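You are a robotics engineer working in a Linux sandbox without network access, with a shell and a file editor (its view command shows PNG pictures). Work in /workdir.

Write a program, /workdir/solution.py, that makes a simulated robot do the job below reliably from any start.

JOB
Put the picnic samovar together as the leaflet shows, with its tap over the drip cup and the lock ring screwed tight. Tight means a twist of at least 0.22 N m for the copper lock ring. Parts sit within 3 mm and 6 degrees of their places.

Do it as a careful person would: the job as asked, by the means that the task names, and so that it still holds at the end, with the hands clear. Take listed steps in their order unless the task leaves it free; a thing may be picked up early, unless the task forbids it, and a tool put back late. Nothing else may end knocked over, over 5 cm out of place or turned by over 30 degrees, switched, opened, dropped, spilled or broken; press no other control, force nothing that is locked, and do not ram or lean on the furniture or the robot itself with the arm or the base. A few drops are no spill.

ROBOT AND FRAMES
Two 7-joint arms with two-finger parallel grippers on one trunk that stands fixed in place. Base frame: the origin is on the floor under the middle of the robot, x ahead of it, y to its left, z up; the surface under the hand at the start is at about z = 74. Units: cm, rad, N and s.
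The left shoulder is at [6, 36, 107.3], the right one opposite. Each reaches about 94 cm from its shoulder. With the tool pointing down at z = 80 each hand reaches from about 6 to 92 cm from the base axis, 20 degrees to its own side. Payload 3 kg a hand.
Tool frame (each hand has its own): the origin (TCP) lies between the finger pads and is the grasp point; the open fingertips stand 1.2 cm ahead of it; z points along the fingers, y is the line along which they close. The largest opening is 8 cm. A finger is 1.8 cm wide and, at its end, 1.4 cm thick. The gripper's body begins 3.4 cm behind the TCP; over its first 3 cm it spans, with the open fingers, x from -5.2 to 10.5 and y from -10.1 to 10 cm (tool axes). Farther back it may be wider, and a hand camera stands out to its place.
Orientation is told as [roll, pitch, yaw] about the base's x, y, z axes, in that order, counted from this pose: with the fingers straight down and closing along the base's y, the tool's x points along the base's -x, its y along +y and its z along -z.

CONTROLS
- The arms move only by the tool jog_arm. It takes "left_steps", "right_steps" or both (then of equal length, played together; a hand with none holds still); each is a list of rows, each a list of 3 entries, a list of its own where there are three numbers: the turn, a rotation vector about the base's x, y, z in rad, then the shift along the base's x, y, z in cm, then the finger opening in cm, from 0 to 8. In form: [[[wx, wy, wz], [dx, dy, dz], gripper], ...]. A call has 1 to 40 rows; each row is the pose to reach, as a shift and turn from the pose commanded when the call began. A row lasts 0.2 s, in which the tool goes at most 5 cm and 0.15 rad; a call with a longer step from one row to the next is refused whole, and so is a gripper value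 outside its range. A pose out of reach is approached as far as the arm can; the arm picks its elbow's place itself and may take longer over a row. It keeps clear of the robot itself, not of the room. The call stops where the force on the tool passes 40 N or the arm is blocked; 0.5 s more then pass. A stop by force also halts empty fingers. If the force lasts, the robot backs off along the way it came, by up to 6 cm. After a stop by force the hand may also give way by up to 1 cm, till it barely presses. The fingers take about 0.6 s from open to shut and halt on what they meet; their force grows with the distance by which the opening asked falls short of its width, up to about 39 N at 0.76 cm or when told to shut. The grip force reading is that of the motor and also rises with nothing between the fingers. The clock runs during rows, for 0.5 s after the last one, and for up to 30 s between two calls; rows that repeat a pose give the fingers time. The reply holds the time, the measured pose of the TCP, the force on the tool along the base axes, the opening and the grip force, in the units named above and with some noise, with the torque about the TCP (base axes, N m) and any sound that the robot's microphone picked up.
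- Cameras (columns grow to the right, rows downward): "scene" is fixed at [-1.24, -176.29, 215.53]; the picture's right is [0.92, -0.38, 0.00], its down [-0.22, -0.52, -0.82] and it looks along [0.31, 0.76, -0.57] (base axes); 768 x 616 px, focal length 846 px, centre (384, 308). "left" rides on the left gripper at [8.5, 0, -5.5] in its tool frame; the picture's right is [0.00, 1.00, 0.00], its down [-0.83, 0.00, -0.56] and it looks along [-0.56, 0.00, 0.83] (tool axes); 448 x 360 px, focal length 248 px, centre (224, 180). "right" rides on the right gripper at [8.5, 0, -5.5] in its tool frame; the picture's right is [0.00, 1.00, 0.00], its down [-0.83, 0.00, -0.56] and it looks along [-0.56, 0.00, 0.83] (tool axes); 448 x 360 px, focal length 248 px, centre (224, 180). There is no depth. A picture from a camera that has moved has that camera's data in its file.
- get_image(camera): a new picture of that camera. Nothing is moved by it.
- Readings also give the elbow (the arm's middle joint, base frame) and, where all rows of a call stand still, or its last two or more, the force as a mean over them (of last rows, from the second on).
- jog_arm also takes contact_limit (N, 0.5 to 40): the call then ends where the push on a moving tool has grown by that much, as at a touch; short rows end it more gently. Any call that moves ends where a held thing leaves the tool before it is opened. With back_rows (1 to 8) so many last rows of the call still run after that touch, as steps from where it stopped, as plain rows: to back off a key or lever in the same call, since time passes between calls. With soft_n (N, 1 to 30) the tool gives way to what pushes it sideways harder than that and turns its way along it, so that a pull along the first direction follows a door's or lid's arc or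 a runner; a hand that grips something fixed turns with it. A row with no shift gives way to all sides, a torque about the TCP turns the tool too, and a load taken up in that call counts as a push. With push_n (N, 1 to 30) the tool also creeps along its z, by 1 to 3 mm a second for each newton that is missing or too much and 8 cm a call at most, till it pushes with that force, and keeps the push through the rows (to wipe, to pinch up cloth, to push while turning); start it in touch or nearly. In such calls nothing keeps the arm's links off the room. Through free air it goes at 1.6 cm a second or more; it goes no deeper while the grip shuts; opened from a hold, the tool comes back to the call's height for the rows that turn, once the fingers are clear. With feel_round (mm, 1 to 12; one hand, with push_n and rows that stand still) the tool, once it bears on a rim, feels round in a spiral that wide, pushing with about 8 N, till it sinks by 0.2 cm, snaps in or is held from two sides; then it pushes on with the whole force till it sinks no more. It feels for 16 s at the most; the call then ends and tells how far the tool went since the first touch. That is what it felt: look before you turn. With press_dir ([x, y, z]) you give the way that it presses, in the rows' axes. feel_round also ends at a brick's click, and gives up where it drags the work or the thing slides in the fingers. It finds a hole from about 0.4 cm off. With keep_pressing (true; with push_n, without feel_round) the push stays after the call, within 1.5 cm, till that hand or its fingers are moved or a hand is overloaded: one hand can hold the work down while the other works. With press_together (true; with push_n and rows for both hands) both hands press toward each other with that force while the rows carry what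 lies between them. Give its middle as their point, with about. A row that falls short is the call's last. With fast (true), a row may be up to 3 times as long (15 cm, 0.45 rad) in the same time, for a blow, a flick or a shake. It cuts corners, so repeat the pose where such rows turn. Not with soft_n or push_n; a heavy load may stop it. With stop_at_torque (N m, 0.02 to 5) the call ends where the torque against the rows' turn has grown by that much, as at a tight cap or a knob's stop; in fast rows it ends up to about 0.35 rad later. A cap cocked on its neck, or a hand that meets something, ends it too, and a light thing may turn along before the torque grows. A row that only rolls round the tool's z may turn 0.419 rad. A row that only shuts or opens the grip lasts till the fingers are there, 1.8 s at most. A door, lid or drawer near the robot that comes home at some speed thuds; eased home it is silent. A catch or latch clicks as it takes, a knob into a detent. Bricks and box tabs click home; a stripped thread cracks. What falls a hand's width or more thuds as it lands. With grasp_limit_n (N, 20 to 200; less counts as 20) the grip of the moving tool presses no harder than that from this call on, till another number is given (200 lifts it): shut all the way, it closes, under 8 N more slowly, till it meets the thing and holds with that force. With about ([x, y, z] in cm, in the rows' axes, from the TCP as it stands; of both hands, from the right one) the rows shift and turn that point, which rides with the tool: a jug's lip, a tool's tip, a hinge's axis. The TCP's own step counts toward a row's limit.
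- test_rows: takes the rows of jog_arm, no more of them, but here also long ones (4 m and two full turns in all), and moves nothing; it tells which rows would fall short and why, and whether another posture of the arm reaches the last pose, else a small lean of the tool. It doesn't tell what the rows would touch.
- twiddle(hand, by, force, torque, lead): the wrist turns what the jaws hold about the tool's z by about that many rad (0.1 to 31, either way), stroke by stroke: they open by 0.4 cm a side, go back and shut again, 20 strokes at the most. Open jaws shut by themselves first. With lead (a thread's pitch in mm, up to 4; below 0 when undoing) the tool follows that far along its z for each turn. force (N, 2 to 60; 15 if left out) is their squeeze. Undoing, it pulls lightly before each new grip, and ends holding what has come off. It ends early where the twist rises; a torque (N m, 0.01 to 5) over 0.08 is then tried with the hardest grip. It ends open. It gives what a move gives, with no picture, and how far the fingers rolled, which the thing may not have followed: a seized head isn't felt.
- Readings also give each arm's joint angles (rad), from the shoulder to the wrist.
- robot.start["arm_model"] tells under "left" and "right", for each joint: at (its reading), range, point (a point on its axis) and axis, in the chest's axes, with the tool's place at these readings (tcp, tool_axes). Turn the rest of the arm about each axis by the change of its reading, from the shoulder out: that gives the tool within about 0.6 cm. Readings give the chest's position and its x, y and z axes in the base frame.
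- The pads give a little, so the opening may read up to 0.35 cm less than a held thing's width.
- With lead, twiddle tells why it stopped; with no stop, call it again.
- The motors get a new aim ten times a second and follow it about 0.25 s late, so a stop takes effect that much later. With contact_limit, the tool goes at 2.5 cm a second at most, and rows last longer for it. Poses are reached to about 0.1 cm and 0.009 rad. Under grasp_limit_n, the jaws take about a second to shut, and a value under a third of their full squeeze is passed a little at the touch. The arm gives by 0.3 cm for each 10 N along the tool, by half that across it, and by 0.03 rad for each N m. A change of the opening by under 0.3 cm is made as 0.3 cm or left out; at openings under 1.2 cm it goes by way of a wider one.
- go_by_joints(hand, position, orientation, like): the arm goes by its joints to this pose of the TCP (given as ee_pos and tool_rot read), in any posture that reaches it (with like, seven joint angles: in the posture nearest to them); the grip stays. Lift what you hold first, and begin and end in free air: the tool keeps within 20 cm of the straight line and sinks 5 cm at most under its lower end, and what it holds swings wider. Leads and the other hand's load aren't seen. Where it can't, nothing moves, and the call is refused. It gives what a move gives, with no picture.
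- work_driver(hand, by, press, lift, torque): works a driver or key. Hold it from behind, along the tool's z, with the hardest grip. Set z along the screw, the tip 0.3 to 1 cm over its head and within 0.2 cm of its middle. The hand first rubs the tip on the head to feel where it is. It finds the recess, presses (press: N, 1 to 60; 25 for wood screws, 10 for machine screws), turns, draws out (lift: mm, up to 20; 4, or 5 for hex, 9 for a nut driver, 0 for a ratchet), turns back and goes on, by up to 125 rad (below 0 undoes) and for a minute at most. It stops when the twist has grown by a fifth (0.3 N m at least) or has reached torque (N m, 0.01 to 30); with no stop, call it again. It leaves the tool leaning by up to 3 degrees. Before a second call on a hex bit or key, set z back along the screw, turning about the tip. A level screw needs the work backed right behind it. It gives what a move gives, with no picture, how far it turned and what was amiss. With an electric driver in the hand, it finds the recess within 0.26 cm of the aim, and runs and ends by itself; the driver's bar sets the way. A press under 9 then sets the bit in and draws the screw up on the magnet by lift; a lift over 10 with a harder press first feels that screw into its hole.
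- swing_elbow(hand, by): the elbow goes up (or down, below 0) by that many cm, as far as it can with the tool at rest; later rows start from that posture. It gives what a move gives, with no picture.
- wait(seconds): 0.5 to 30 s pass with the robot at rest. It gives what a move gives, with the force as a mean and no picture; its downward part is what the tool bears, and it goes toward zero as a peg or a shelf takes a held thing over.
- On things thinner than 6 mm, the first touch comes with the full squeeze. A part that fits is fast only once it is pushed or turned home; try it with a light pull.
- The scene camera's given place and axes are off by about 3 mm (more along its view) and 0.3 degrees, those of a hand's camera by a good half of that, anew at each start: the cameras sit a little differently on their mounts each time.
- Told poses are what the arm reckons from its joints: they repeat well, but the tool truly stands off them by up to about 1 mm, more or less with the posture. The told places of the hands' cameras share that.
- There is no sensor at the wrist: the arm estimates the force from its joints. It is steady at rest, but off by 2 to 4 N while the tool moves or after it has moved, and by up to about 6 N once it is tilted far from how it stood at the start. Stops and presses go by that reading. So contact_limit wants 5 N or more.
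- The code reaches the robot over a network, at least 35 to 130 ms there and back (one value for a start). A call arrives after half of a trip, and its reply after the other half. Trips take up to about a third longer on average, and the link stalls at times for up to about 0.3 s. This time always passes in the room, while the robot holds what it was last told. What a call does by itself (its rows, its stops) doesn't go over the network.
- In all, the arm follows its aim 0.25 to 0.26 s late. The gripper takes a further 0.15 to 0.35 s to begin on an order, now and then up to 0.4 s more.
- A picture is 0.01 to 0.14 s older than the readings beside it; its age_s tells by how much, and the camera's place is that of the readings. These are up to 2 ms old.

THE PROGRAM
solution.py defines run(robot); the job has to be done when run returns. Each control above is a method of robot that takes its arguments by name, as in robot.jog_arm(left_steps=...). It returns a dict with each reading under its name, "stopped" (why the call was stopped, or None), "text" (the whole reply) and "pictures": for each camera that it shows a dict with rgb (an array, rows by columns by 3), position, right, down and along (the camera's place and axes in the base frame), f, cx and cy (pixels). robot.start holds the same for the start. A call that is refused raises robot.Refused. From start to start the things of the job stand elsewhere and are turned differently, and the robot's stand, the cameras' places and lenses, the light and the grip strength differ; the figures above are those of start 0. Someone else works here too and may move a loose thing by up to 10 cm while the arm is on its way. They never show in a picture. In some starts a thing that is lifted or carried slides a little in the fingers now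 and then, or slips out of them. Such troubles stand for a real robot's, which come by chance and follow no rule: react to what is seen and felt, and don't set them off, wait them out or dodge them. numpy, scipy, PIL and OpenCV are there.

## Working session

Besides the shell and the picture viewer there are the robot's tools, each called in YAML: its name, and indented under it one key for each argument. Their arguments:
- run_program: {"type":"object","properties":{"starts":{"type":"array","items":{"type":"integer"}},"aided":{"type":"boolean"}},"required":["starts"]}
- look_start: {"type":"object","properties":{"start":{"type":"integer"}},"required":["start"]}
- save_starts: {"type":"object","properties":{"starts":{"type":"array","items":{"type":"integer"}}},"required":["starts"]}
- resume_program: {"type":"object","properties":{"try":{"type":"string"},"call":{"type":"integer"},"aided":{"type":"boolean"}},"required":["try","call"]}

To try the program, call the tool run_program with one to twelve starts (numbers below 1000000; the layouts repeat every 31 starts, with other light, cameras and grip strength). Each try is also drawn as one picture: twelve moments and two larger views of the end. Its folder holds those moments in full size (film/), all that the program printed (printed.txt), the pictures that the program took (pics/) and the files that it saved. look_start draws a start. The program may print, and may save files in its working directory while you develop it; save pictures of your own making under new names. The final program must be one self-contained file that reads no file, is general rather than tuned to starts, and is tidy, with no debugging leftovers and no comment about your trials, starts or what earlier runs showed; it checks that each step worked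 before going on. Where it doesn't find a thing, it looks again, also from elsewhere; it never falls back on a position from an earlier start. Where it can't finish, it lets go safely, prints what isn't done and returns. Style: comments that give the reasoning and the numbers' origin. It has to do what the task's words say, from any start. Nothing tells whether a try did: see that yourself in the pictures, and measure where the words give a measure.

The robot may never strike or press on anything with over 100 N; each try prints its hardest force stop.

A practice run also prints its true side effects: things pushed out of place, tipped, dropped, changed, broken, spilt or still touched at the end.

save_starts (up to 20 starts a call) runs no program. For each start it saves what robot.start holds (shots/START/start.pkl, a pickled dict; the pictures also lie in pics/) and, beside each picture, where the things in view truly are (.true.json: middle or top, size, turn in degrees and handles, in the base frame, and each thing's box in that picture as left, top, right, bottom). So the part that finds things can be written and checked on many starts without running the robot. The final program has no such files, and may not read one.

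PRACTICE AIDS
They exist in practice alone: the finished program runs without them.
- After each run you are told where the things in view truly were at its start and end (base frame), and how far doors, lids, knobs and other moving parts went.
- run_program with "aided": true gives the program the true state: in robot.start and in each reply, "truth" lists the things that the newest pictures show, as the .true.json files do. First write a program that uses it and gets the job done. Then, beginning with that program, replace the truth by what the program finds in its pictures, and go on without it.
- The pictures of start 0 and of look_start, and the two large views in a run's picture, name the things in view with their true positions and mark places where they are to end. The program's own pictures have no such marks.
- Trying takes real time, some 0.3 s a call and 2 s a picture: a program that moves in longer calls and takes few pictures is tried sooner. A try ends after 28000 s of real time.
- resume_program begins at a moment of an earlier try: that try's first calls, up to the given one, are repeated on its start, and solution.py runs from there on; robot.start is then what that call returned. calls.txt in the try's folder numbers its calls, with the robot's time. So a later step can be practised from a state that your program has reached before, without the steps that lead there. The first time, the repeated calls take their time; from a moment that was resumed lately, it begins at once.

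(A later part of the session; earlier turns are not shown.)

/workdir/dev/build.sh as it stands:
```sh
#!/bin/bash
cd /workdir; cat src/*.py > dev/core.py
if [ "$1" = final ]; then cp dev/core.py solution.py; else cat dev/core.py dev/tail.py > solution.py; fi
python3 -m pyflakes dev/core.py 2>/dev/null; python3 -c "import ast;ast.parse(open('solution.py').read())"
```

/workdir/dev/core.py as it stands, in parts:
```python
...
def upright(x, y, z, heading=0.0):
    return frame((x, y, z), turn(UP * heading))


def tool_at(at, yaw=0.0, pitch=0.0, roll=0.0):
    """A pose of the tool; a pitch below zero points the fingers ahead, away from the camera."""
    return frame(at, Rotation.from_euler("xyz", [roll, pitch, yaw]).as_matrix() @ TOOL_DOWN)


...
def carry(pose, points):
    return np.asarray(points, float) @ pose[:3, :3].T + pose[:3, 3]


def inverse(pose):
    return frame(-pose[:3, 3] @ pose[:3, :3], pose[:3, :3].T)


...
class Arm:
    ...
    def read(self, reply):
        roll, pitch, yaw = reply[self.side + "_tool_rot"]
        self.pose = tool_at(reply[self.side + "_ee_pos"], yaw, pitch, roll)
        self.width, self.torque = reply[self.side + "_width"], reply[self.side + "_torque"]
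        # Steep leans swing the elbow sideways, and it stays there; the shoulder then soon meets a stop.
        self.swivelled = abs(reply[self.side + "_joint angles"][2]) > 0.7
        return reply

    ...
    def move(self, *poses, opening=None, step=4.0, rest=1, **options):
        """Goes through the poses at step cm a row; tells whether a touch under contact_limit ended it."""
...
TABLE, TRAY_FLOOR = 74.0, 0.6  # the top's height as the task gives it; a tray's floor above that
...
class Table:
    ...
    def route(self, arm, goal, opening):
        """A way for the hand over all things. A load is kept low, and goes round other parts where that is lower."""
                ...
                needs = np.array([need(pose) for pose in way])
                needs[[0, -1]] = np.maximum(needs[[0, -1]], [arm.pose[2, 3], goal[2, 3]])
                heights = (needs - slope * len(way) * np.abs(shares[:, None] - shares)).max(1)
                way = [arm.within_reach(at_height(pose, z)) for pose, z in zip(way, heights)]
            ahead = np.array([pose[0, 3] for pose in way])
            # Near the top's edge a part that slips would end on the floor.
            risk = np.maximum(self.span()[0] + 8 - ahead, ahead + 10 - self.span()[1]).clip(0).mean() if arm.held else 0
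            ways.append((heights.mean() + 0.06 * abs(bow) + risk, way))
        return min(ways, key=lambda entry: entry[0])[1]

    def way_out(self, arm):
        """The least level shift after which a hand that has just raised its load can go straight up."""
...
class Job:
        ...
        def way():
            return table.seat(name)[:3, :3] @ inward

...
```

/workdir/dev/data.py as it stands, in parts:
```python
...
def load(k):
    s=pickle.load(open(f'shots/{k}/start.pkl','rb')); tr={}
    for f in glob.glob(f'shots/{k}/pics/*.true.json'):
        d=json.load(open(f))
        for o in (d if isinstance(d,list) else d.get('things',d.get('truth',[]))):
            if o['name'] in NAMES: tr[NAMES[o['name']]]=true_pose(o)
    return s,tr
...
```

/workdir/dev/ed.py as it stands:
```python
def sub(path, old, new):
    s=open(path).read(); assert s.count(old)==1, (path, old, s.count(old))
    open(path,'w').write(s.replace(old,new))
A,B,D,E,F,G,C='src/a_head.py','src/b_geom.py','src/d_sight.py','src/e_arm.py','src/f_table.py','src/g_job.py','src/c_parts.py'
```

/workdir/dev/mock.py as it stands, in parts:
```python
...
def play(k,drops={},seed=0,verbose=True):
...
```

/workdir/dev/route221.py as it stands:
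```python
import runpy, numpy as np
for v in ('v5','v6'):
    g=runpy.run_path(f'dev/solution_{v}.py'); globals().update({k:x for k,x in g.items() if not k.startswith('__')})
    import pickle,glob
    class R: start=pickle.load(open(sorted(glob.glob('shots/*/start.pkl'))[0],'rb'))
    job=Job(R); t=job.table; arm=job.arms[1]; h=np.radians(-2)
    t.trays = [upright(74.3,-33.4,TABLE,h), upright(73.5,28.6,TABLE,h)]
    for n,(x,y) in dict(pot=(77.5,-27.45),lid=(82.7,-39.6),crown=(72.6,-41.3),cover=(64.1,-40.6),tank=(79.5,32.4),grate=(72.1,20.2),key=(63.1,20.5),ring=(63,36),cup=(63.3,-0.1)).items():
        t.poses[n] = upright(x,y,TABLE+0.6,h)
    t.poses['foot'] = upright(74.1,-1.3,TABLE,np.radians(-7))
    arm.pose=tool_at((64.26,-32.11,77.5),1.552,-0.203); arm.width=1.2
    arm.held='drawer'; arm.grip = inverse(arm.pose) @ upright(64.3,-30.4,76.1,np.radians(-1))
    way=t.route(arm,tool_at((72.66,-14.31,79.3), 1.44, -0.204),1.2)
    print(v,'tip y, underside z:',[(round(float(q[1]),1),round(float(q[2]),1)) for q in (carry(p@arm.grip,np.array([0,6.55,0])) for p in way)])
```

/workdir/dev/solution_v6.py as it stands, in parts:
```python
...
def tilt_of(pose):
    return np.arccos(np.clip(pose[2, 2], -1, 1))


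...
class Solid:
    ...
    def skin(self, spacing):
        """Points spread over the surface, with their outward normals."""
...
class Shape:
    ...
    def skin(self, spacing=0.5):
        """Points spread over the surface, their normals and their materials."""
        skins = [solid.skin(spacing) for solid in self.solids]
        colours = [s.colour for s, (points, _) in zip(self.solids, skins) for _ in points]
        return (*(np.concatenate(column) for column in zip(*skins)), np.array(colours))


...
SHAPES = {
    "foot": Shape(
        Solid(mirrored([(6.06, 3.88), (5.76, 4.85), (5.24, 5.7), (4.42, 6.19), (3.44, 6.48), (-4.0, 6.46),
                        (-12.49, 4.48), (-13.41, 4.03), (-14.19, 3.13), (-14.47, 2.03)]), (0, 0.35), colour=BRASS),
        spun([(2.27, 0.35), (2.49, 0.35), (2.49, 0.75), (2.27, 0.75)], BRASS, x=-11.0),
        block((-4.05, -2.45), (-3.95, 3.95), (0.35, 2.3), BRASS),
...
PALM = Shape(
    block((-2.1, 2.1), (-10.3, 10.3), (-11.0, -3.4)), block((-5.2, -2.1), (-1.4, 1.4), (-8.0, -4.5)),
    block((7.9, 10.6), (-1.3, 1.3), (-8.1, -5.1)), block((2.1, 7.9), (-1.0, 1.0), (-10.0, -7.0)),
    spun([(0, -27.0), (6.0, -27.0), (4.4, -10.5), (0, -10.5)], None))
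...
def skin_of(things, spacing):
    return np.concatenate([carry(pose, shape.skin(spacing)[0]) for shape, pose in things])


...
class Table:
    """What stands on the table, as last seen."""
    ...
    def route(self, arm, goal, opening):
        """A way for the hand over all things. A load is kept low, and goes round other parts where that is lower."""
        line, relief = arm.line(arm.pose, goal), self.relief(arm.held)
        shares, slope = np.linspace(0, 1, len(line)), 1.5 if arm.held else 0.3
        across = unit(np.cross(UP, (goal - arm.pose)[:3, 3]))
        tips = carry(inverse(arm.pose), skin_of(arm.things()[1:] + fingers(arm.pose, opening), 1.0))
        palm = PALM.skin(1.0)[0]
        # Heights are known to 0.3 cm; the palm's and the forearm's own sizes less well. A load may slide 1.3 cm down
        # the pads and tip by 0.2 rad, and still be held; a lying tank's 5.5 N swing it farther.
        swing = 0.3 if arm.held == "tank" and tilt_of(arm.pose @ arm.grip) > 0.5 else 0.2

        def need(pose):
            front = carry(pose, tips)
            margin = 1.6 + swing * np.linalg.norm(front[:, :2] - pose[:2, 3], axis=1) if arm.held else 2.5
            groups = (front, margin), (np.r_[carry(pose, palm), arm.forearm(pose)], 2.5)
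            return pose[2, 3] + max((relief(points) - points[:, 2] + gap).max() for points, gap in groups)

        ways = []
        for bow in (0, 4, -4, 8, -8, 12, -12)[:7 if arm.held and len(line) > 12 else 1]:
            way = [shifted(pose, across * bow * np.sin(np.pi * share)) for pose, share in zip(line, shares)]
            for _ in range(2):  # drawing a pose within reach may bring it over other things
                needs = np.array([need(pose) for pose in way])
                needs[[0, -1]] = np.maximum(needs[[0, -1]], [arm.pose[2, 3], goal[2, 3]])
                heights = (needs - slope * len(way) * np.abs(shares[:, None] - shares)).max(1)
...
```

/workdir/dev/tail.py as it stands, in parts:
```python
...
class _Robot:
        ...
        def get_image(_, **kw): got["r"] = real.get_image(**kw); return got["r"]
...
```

```bash
cd /workdir && cat >> dev/route221.py <<'EOF'
    if v=='v5':
        arm.pose=tool_at((64.26,-32.11,79.22),1.552,-0.203,0.005); arm.opening=0
        class Q:
            def jog_arm(s,right_steps): open('dev/rows221.txt','w').write(repr([[np.round(a,4).tolist(),np.round(b,3).tolist(),c] for a,b,c in right_steps])); print(len(right_steps)); raise Mishap
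        arm.robot=Q()
        try: arm.move(*way[1:],step=3.0,rest=0)
        except Mishap: pass
EOF
python3 dev/route221.py | cut -c1-20; cat dev/rows221.txt; echo; cat > dev/mk221.sh <<'EOF'
cat > solution.py <<EOT
ROWS=$(cat dev/rows221.txt)
def show(r):
    print(r['time'], r['right_ee_pos'], r['right_width'], r['right_contact_force'], r['right_torque'], r['stopped'], 'heard' in r['text'], [(o['name'].split()[-1], o['centre'], o['yaw'], o['tilt']) for o in r.get('truth') or [] if o['name'].split()[-1] in ('drawer','pot','cover') or 'teapot' in o['name']])
def run(robot):
    show(robot.jog_arm(right_steps=ROWS[:$1]))
    for c in ('scene','right','left'): robot.get_image(camera=c)
    show(robot.wait(seconds=0.5))
EOT
EOF
sh dev/mk221.sh 20
```

```text
v5 tip y, underside 
8
v6 tip y, underside 
[[[0.0, -0.0049, -0.0158], [1.11, 2.352, 0.444], 0.0], [[0.0001, -0.0049, -0.0305], [2.209, 4.681, 0.844], 0.0], [[0.0002, -0.0049, -0.0455], [3.335, 7.067, 0.844], 0.0], [[0.0003, -0.0049, -0.0605], [4.461, 9.453, 0.845], 0.0], [[0.0004, -0.0049, -0.0755], [5.587, 11.838, 0.845], 0.0], [[0.0005, -0.0049, -0.0905], [6.711, 14.221, 0.76], 0.0], [[0.0006, -0.005, -0.1044], [7.751, 16.424, 1.231], 0.0], [[0.0006, -0.005, -0.113], [8.4, 17.8, 3.372], 0.0]]
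```

resume_program:
  try: "103_start221"
  call: 82
  aided: true

```text
start 221: the program ran to its end; ended at 160 s after 5 calls; force stops 0; side effects: none; picture: runs/110_start221/film.png
truly, at the start (base frame, cm): samovar foot middle [69.7, -4.3, 77.0], turned -91.0 degrees; ash drawer middle [64.5, -28.5, 75.6], turned -92.0 degrees; samovar tank middle [76.7, 32.5, 82.5], turned -92.0 degrees; iron grate middle [72.1, 20.2, 76.0], turned -92.0 degrees; samovar ring lid middle [82.7, -39.6, 75.9], turned -92.0 degrees; tap key middle [63.1, 20.5, 77.2], turned -92.0 degrees; brass drip cup middle [62.9, 27.5, 75.9], turned -92.0 degrees; samovar crown middle [72.6, -41.3, 76.1], turned -92.0 degrees; blue china cover middle [64.1, -40.6, 76.1], turned -92.0 degrees; blue china pot middle [77.5, -27.2, 77.5], turned -92.0 degrees; copper lock ring middle [63.0, 36.0, 75.2], turned -92.0 degrees; samovar tank tray middle [73.5, 28.6, 74.9], turned -92.0 degrees; china teapot tray middle [74.3, -33.4, 74.7], turned -92.0 degrees
truly, at the end (base frame, cm): samovar foot middle [69.9, -0.8, 77.0], turned -97.0 degrees; ash drawer middle [66.4, -25.3, 75.6], turned -92.0 degrees; samovar tank middle [76.7, 32.5, 82.5], turned -92.0 degrees; iron grate middle [72.1, 20.2, 76.0], turned -92.0 degrees; samovar ring lid middle [82.7, -39.6, 75.9], turned -92.0 degrees; tap key middle [63.1, 20.5, 77.2], turned -92.0 degrees; brass drip cup middle [63.3, -0.1, 75.7], turned -174.0 degrees; samovar crown middle [72.6, -41.3, 76.1], turned -92.0 degrees; blue china cover middle [64.1, -40.6, 76.1], turned -92.0 degrees; blue china pot middle [77.5, -27.2, 77.5], turned -92.0 degrees; copper lock ring middle [63.0, 36.0, 75.2], turned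 -92.0 degrees; china teapot tray middle [74.3, -33.4, 74.7], turned -92.0 degrees; samovar tank tray middle [73.5, 28.6, 74.9], turned -92.0 degrees; samovar leaflet middle [106.3, -2.2, 87.3], turned -84.0 degrees
158.7 [68.26, -23.56, 80.11] 0.0 [-0.7, 0.1, 0.4] [-0.13, -0.13, 0.14] stopped in row 4 (right hand): the held thing left the tool; the commanded pose is now the measured one False [('drawer', [66.4, -25.3, 75.6], -92.0, 0), ('cover', [64.1, -40.6, 76.1], -92.0, 0), ('pot', [77.5, -27.2, 77.5], -92.0, 0), ('tray', [74.3, -33.4, 74.7], -92.0, 0)]
160.3 [68.26, -23.56, 80.11] 0.0 [-0.6, 0.3, -1.3] [-0.2, -0.09, 0.14] None False [('drawer', [66.4, -25.3, 75.6], -92.0, 0), ('cover', [64.1, -40.6, 76.1], -92.0, 0), ('pot', [77.5, -27.2, 77.5], -92.0, 0), ('tray', [74.3, -33.4, 74.7], -92.0, 0)]
```

```bash
cd /workdir && sh dev/mk221.sh 4
```

```text
(no output)
```

resume_program:
  try: "103_start221"
  call: 82
  aided: true

```text
start 221: the program ran to its end; ended at 160 s after 5 calls; force stops 0; side effects: none; picture: runs/111_start221/film.png
truly, at the start (base frame, cm): samovar foot middle [69.7, -4.3, 77.0], turned -91.0 degrees; ash drawer middle [64.5, -28.5, 75.6], turned -92.0 degrees; samovar tank middle [76.7, 32.5, 82.5], turned -92.0 degrees; iron grate middle [72.1, 20.2, 76.0], turned -92.0 degrees; samovar ring lid middle [82.7, -39.6, 75.9], turned -92.0 degrees; tap key middle [63.1, 20.5, 77.2], turned -92.0 degrees; brass drip cup middle [62.9, 27.5, 75.9], turned -92.0 degrees; samovar crown middle [72.6, -41.3, 76.1], turned -92.0 degrees; blue china cover middle [64.1, -40.6, 76.1], turned -92.0 degrees; blue china pot middle [77.5, -27.2, 77.5], turned -92.0 degrees; copper lock ring middle [63.0, 36.0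, 75.2], turned -92.0 degrees; samovar tank tray middle [73.5, 28.6, 74.9], turned -92.0 degrees; china teapot tray middle [74.3, -33.4, 74.7], turned -92.0 degrees
truly, at the end (base frame, cm): samovar foot middle [69.9, -0.8, 77.0], turned -97.0 degrees; ash drawer middle [66.4, -25.3, 75.6], turned -92.0 degrees; samovar tank middle [76.7, 32.5, 82.5], turned -92.0 degrees; iron grate middle [72.1, 20.2, 76.0], turned -92.0 degrees; samovar ring lid middle [82.7, -39.6, 75.9], turned -92.0 degrees; tap key middle [63.1, 20.5, 77.2], turned -92.0 degrees; brass drip cup middle [63.3, -0.1, 75.7], turned -174.0 degrees; samovar crown middle [72.6, -41.3, 76.1], turned -92.0 degrees; blue china cover middle [64.1, -40.6, 76.1], turned -92.0 degrees; blue china pot middle [77.5, -27.2, 77.5], turned -92.0 degrees; copper lock ring middle [63.0, 36.0, 75.2], turned -92.0 degrees; china teapot tray middle [74.3, -33.4, 74.7], turned -92.0 degrees; samovar tank tray middle [73.5, 28.6, 74.9], turned -92.0 degrees; samovar leaflet middle [106.3, -2.2, 87.3], turned -84.0 degrees
158.7 [68.26, -23.56, 80.11] 0.0 [-0.7, 0.1, 0.4] [-0.13, -0.13, 0.14] stopped in row 4 (right hand): the held thing left the tool; the commanded pose is now the measured one False [('drawer', [66.4, -25.3, 75.6], -92.0, 0), ('cover', [64.1, -40.6, 76.1], -92.0, 0), ('pot', [77.5, -27.2, 77.5], -92.0, 0), ('tray', [74.3, -33.4, 74.7], -92.0, 0)]
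160.1 [68.26, -23.56, 80.11] 0.0 [-0.5, 0.3, -1.4] [-0.2, -0.08, 0.14] None False [('drawer', [66.4, -25.3, 75.6], -92.0, 0), ('cover', [64.1, -40.6, 76.1], -92.0, 0), ('pot', [77.5, -27.2, 77.5], -92.0, 0), ('tray', [74.3, -33.4, 74.7], -92.0, 0)]
```

```bash
cd /workdir && cp dev/solution_v5.py solution.py
```

```text
(no output)
```

```bash
cd /workdir && cat > dev/route221b.py <<'EOF'
import numpy as np, pickle, glob, sys
for v in ('v5','v6'):
    src=open(f'dev/solution_{v}.py').read().replace("return min(ways, key=lambda entry: entry[0])[1]\n\n    def way_out","return ways\n\n    def way_out")
    exec(src)
    class R: start=pickle.load(open(sorted(glob.glob('shots/*/start.pkl'))[0],'rb'))
    job=Job(R); t=job.table; arm=job.arms[1]; h=np.radians(-2)
    t.trays = [upright(74.3,-33.4,TABLE,h), upright(73.5,28.6,TABLE,h)]
    for n,(x,y) in dict(pot=(77.5,-27.45),lid=(82.7,-39.6),crown=(72.6,-41.3),cover=(64.1,-40.6),tank=(79.5,32.4),grate=(72.1,20.2),key=(63.1,20.5),ring=(63,36),cup=(63.3,-0.1)).items():
        t.poses[n] = upright(x,y,TABLE+0.6,h)
    t.poses['foot'] = upright(74.1,-1.3,TABLE,np.radians(-7))
    arm.pose=tool_at((64.26,-32.11,77.5),1.552,-0.203); arm.width=1.2
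    arm.held='drawer'; arm.grip = inverse(arm.pose) @ upright(64.3,-30.4,76.1,np.radians(-1))
    ways=t.route(arm,tool_at((72.66,-14.31,79.3), 1.44, -0.204),1.2)
    for bow,(c,way) in zip((0,4,-4,8,-8,12,-12),ways):
        arm.pose=tool_at((64.26,-32.11,79.22),1.552,-0.203,0.005); arm.opening=0
        class Q:
            def jog_arm(s,right_steps):
                open(f'dev/rows221_{v}_{bow}.txt','w').write(repr([[np.round(a,4).tolist(),np.round(b,3).tolist(),c] for a,b,c in right_steps])); s.n=len(right_steps); raise Mishap
        arm.robot=Q()
        try: arm.move(*way[1:],step=3.0,rest=0)
        except Mishap: pass
        print(v,bow,round(c,2),arm.robot.n,'rows; underside',[round(float(carry(p@arm.grip,np.array([0,6.55,0]))[2]),1) for p in way])
EOF
python3 dev/route221b.py
```

```text
v5 0 80.1 8 rows; underside [77.8, 78.0, 78.2, 78.3, 78.7, 78.7, 78.7, 78.7, 78.7, 78.7, 78.7, 78.7, 78.7, 78.7, 78.7, 78.6, 78.6, 78.6, 78.6, 79.6, 81.2]
v5 4 80.3 8 rows; underside [77.8, 77.8, 78.2, 78.3, 78.5, 78.7, 78.7, 78.7, 78.7, 78.7, 78.7, 78.7, 78.3, 78.6, 78.6, 78.6, 78.6, 78.6, 78.6, 79.6, 81.2]
v5 -4 81.54 9 rows; underside [77.8, 78.0, 78.2, 78.3, 78.5, 79.5, 80.1, 80.6, 81.7, 81.7, 81.6, 81.6, 81.4, 81.4, 81.4, 79.8, 78.7, 78.6, 78.6, 79.6, 81.2]
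v5 8 80.52 10 rows; underside [77.8, 77.8, 77.8, 76.8, 76.6, 76.6, 76.6, 76.6, 76.6, 76.6, 76.6, 76.6, 76.6, 76.6, 76.6, 77.0, 78.6, 78.6, 79.6, 81.2, 81.2]
v5 -8 82.58 10 rows; underside [77.8, 78.0, 78.2, 78.8, 80.3, 81.7, 81.7, 81.7, 81.7, 81.7, 81.7, 81.7, 81.7, 81.6, 81.6, 81.6, 81.5, 81.3, 79.7, 79.6, 81.2]
v5 12 82.18 12 rows; underside [77.8, 76.7, 76.6, 76.6, 76.6, 76.6, 76.6, 76.6, 76.6, 76.6, 76.6, 76.6, 76.6, 76.5, 75.5, 75.6, 76.5, 78.0, 79.6, 81.2, 81.2]
v5 -12 83.09 12 rows; underside [77.8, 78.0, 79.0, 80.6, 81.7, 81.7, 81.7, 81.7, 81.7, 81.7, 81.7, 81.7, 81.7, 81.7, 81.6, 81.6, 81.6, 81.5, 81.1, 79.6, 81.2]
v6 0 80.43 8 rows; underside [77.9, 78.0, 78.7, 78.7, 78.7, 78.7, 78.7, 78.7, 78.7, 78.7, 78.7, 78.7, 78.7, 78.7, 78.7, 78.6, 78.6, 78.6, 80.2, 81.7, 83.3]
v6 4 80.64 9 rows; underside [77.9, 77.9, 78.7, 78.7, 78.7, 78.7, 78.7, 78.7, 78.7, 78.7, 78.7, 78.7, 78.3, 78.6, 78.6, 78.6, 78.6, 78.6, 80.2, 81.7, 83.3]
v6 -4 82.45 9 rows; underside [77.9, 78.0, 78.2, 78.7, 78.9, 80.5, 81.1, 81.7, 82.7, 82.7, 82.5, 82.5, 82.4, 82.4, 82.4, 80.8, 79.7, 78.9, 80.2, 81.7, 83.3]
v6 8 81.81 10 rows; underside [77.9, 78.7, 78.7, 78.7, 78.7, 78.7, 78.3, 78.2, 78.0, 77.8, 77.7, 77.6, 77.4, 77.4, 77.7, 77.7, 78.6, 80.1, 81.7, 83.3, 83.3]
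v6 -8 83.89 11 rows; underside [77.9, 78.0, 78.6, 80.2, 81.7, 83.1, 83.5, 83.7, 83.7, 83.7, 83.5, 83.3, 83.1, 82.9, 82.8, 82.6, 82.4, 82.1, 80.6, 81.7, 83.3]
v6 12 83.76 12 rows; underside [77.9, 78.7, 78.7, 78.7, 78.7, 78.3, 78.2, 77.8, 77.7, 77.6, 77.4, 77.4, 77.4, 77.3, 77.7, 77.7, 78.6, 80.2, 81.7, 83.3, 83.3]
v6 -12 84.61 12 rows; underside [77.9, 78.9, 80.4, 82.0, 83.6, 83.8, 83.7, 83.7, 83.7, 83.7, 83.7, 83.5, 83.3, 83.2, 83.0, 82.7, 82.5, 82.4, 81.9, 81.7, 83.3]
```

```bash
cd /workdir && cp dev/rows221_v5_8.txt dev/rows221.txt; sh dev/mk221.sh 6
```

```text
(no output)
```

resume_program:
  try: "103_start221"
  call: 82
  aided: true

```text
start 221: the program ran to its end; ended at 161 s after 5 calls; force stops 0; side effects: picnic samovar ash is still touched; picture: runs/112_start221/film.png
truly, at the start (base frame, cm): samovar foot middle [69.7, -4.3, 77.0], turned -91.0 degrees; ash drawer middle [64.5, -28.5, 75.6], turned -92.0 degrees; samovar tank middle [76.7, 32.5, 82.5], turned -92.0 degrees; iron grate middle [72.1, 20.2, 76.0], turned -92.0 degrees; samovar ring lid middle [82.7, -39.6, 75.9], turned -92.0 degrees; tap key middle [63.1, 20.5, 77.2], turned -92.0 degrees; brass drip cup middle [62.9, 27.5, 75.9], turned -92.0 degrees; samovar crown middle [72.6, -41.3, 76.1], turned -92.0 degrees; blue china cover middle [64.1, -40.6, 76.1], turned -92.0 degrees; blue china pot middle [77.5, -27.2, 77.5], turned -92.0 degrees; copper lock ring middle [63.0, 36.0, 75.2], turned -92.0 degrees; samovar tank tray middle [73.5, 28.6, 74.9], turned -92.0 degrees; china teapot tray middle [74.3, -33.4, 74.7], turned -92.0 degrees
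truly, at the end (base frame, cm): samovar foot middle [69.9, -0.8, 77.0], turned -97.0 degrees; ash drawer middle [62.7, -20.3, 76.4], turned -92.0 degrees; samovar tank middle [76.7, 32.5, 82.5], turned -92.0 degrees; iron grate middle [72.1, 20.2, 76.0], turned -92.0 degrees; samovar ring lid middle [82.7, -39.6, 75.9], turned -92.0 degrees; tap key middle [63.1, 20.5, 77.2], turned -92.0 degrees; brass drip cup middle [63.3, -0.1, 75.7], turned -174.0 degrees; samovar crown middle [72.6, -41.3, 76.1], turned -92.0 degrees; blue china cover middle [64.1, -40.6, 76.1], turned -92.0 degrees; blue china pot middle [77.5, -27.2, 77.5], turned -92.0 degrees; copper lock ring middle [63.0, 36.0, 75.2], turned -92.0 degrees; china teapot tray middle [74.3, -33.3, 74.7], turned -92.0 degrees; samovar tank tray middle [73.5, 28.6, 74.9], turned -92.0 degrees
159.3 [61.3, -20.19, 78.42] 0.0 [-1.6, 0.5, 0.7] [-0.24, 0.01, 0.12] stopped in row 5 (right hand): the held thing left the tool; the commanded pose is now the measured one False [('drawer', [62.7, -20.3, 76.4], -92.0, 9), ('cover', [64.1, -40.6, 76.1], -92.0, 0), ('pot', [77.5, -27.2, 77.5], -92.0, 0), ('tray', [74.3, -33.3, 74.7], -92.0, 0)]
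160.8 [61.3, -20.23, 78.4] 0.0 [-1.7, 0.5, 0.6] [-0.24, 0.01, 0.11] None False [('drawer', [62.7, -20.3, 76.4], -92.0, 11), ('cover', [64.1, -40.6, 76.1], -92.0, 0), ('pot', [77.5, -27.2, 77.5], -92.0, 0), ('tray', [74.3, -33.3, 74.7], -92.0, 0)]
```

```bash
cd /workdir && cp dev/solution_v5.py solution.py
```

```text
(no output)
```

```bash
cd /workdir && python3 - <<'EOF'
import sys; sys.path.insert(0,'dev')
from ed import *
sub(F,'''        palm = PALM.skin(1.0)[0]
        # Heights are known to 0.3 cm; the palm's and the forearm's own sizes less well. A load may slide 1.3 cm down
        # the pads and tip by 0.2 rad, and still be held; a lying tank's 5.5 N swing it farther.
        swing = 0.3 if arm.held == "tank" and tilt_of(arm.pose @ arm.grip) > 0.5 else 0.2

        def need(pose):
            front = carry(pose, tips)
            margin = 1.6 + swing * np.linalg.norm(front[:, :2] - pose[:2, 3], axis=1) if arm.held else 2.5
''','''        palm = PALM.skin(1.0)[0]
        # A load may tip by 0.15 rad, and slide till its top is at the fingertips, and yet be held fast enough to
        # drag along what it meets. The deepest grasp, the tank's, is 2.7 cm.
        slide = min(1.2 - skin_of([(SHAPES[arm.held], arm.grip)], 1.0)[:, 2].min(), 2.7) if arm.held else 0

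        def need(pose):
            """Heights are known to 0.3 cm; the palm's and the forearm's own sizes less well."""
            front = carry(pose, tips)
            margin = 0.3 + slide + 0.15 * np.linalg.norm(front[:, :2] - pose[:2, 3], axis=1) if arm.held else 2.5
''')
EOF
sh dev/build.sh final && cp solution.py dev/solution_v6.py && rm -rf dev/src_v6 && cp -r src dev/src_v6; awk 'length>120' solution.py | wc -l; python3 dev/route221b.py | grep v6 | head -4
cat > dev/heights.py <<'EOF'
import sys; sys.path.insert(0,'dev')
from mock import *
_r=core.Table.route
def route(self,arm,goal,opening):
    way=_r(self,arm,goal,opening)
    if arm.held:
        low=[skin_of([(SHAPES[arm.held],p@arm.grip)],1.0)[:,2].min()-TABLE for p in way]
        print('  ',arm.held,'low %.1f mean %.1f end %.1f; goal below end %.1f, aside %.1f'%(min(low),np.mean(low),low[-1],way[-1][2,3]-goal[2,3],np.linalg.norm((way[-1]-goal)[:2,3])), 'start aside %.1f'%np.linalg.norm((way[0]-arm.pose)[:2,3]))
    return way
core.Table.route=route
for K in eval(sys.argv[1]): play(K,eval(sys.argv[2]),K)
EOF
(timeout 150 python3 dev/heights.py "[4]" "{}" > /tmp/h1.txt 2>&1 &) ; timeout 150 python3 dev/heights.py "[6]" "{'tank':1.6}" > /tmp/h2.txt 2>&1; sleep 2; cat /tmp/h1.txt /tmp/h2.txt | cut -c1-200
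```

```text
0
v6 0 80.53 8 rows; underside [78.1, 78.1, 78.9, 78.9, 78.9, 78.9, 78.9, 78.9, 78.8, 78.7, 78.7, 78.7, 78.7, 78.7, 78.7, 78.6, 78.6, 78.8, 80.3, 81.9, 83.5]
v6 4 80.73 9 rows; underside [78.1, 78.1, 78.9, 78.9, 78.9, 78.9, 78.9, 78.7, 78.7, 78.7, 78.7, 78.7, 78.3, 78.6, 78.6, 78.6, 78.6, 78.8, 80.3, 81.9, 83.5]
v6 -4 82.8 9 rows; underside [78.1, 78.1, 78.2, 78.9, 79.4, 80.9, 81.6, 82.1, 83.2, 83.1, 83.0, 83.0, 82.8, 82.8, 82.8, 81.3, 80.1, 79.4, 80.3, 81.9, 83.5]
v6 8 82.07 10 rows; underside [78.1, 78.9, 78.9, 78.9, 78.9, 78.9, 78.6, 78.5, 78.4, 78.2, 78.1, 78.1, 77.9, 77.9, 77.9, 77.8, 78.7, 80.3, 81.9, 83.4, 83.5]
   set down foot tilt 0.0 -> 0.0
   cup low 2.6 mean 5.2 end 4.2; goal below end 0.0, aside 0.0 start aside 0.0
   drawer low 3.9 mean 5.2 end 9.3; goal below end 5.4, aside 0.0 start aside 0.0
   grate low 2.2 mean 4.8 end 9.5; goal below end 0.0, aside 0.0 start aside 0.0
   tank low 4.0 mean 6.1 end 10.8; goal below end 1.3, aside 0.0 start aside 0.0
   key low 4.1 mean 8.3 end 16.4; goal below end 3.1, aside 0.0 start aside 0.0
   lid low 4.7 mean 12.5 end 24.5; goal below end 0.0, aside 0.0 start aside 0.0
   ring low 3.2 mean 10.3 end 24.5; goal below end 0.0, aside 0.0 start aside 0.0
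   crown low 2.9 mean 9.6 end 24.5; goal below end 0.0, aside 0.0 start aside 0.0
   pot low 2.0 mean 11.5 end 26.3; goal below end 0.0, aside 0.0 start aside 0.0
   cover low 2.4 mean 13.4 end 31.2; goal below end 0.0, aside 0.0 start aside 0.0
4 {} done 230 calls 44 s
   set down foot tilt 0.0 -> 0.0
   cup low 3.0 mean 5.9 end 4.2; goal below end 0.0, aside 0.0 start aside 0.0
   drawer low 3.3 mean 4.7 end 9.3; goal below end 5.4, aside 0.0 start aside 0.0
   grate low 3.2 mean 5.6 end 9.5; goal below end 0.0, aside 0.0 start aside 0.0
   tank low 4.0 mean 6.1 end 10.8; goal below end 1.3, aside 0.0 start aside 0.0
   DROP tank [81.2  27.05 79.72] tilt 1.52
the tank slipped out of the fingers; trying again
   grasp toppled tank right cost 6 w 3.8 [ 1.08 -0.74 -0.  ] -> [1.08 0.79 0.  ] end tilt 0.00
   tank low 3.6 mean 6.4 end 4.5; goal below end 1.4, aside 0.0 start aside 0.0
   set down tank tilt 0.0 -> 0.0
   tank low 3.4 mean 5.8 end 10.8; goal below end 1.3, aside 0.0 start aside 0.0
   key low 4.5 mean 8.5 end 16.4; goal below end 3.1, aside 0.0 start aside 0.0
   lid low 3.7 mean 11.7 end 24.5; goal below end 0.0, aside 0.0 start aside 0.0
   ring low 3.4 mean 11.3 end 24.5; goal below end 0.0, aside 0.0 start aside 0.0
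   crown low 2.9 mean 10.4 end 24.5; goal below end 0.0, aside 0.0 start aside 0.0
   pot low 2.0 mean 10.3 end 26.3; goal below end 0.0, aside 0.0 start aside 0.0
   cover low 2.4 mean 12.6 end 31.2; goal below end 0.0, aside 0.0 start aside 0.0
6 {'tank': 1.6} done 306 calls 45 s
```

```bash
cd /workdir && md5sum solution.py dev/solution_v6.py && diff dev/solution_v5.py solution.py
```

```text
c869d68630196c34c649915a41332ac7  solution.py
c869d68630196c34c649915a41332ac7  dev/solution_v6.py
1195d1194
<         # Heights are known to 0.3 cm; the palm's and the forearm's own sizes less well.
1197,1199c1196,1199
<         palm, margin = PALM.skin(1.0)[0], 1.2 if arm.held else 2.5
<         if arm.held == "tank" and tilt_of(arm.pose @ arm.grip) > 0.5:
<             margin += 3  # its 5.5 N swing it down between the pads, by some 0.3 rad on a lever of 10 cm
---
>         palm = PALM.skin(1.0)[0]
>         # A load may tip by 0.15 rad, and slide till its top is at the fingertips, and yet be held fast enough to
>         # drag along what it meets. The deepest grasp, the tank's, is 2.7 cm.
>         slide = min(1.2 - skin_of([(SHAPES[arm.held], arm.grip)], 1.0)[:, 2].min(), 2.7) if arm.held else 0
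1202,1203c1202,1206
<             groups = (carry(pose, tips), margin), (np.r_[carry(pose, palm), arm.forearm(pose)], 2.5)
<             return pose[2, 3] + max((relief(points) - points[:, 2]).max() + gap for points, gap in groups)
---
>             """Heights are known to 0.3 cm; the palm's and the forearm's own sizes less well."""
>             front = carry(pose, tips)
>             margin = 0.3 + slide + 0.15 * np.linalg.norm(front[:, :2] - pose[:2, 3], axis=1) if arm.held else 2.5
>             groups = (front, margin), (np.r_[carry(pose, palm), arm.forearm(pose)], 2.5)
>             return pose[2, 3] + max((relief(points) - points[:, 2] + gap).max() for points, gap in groups)
```

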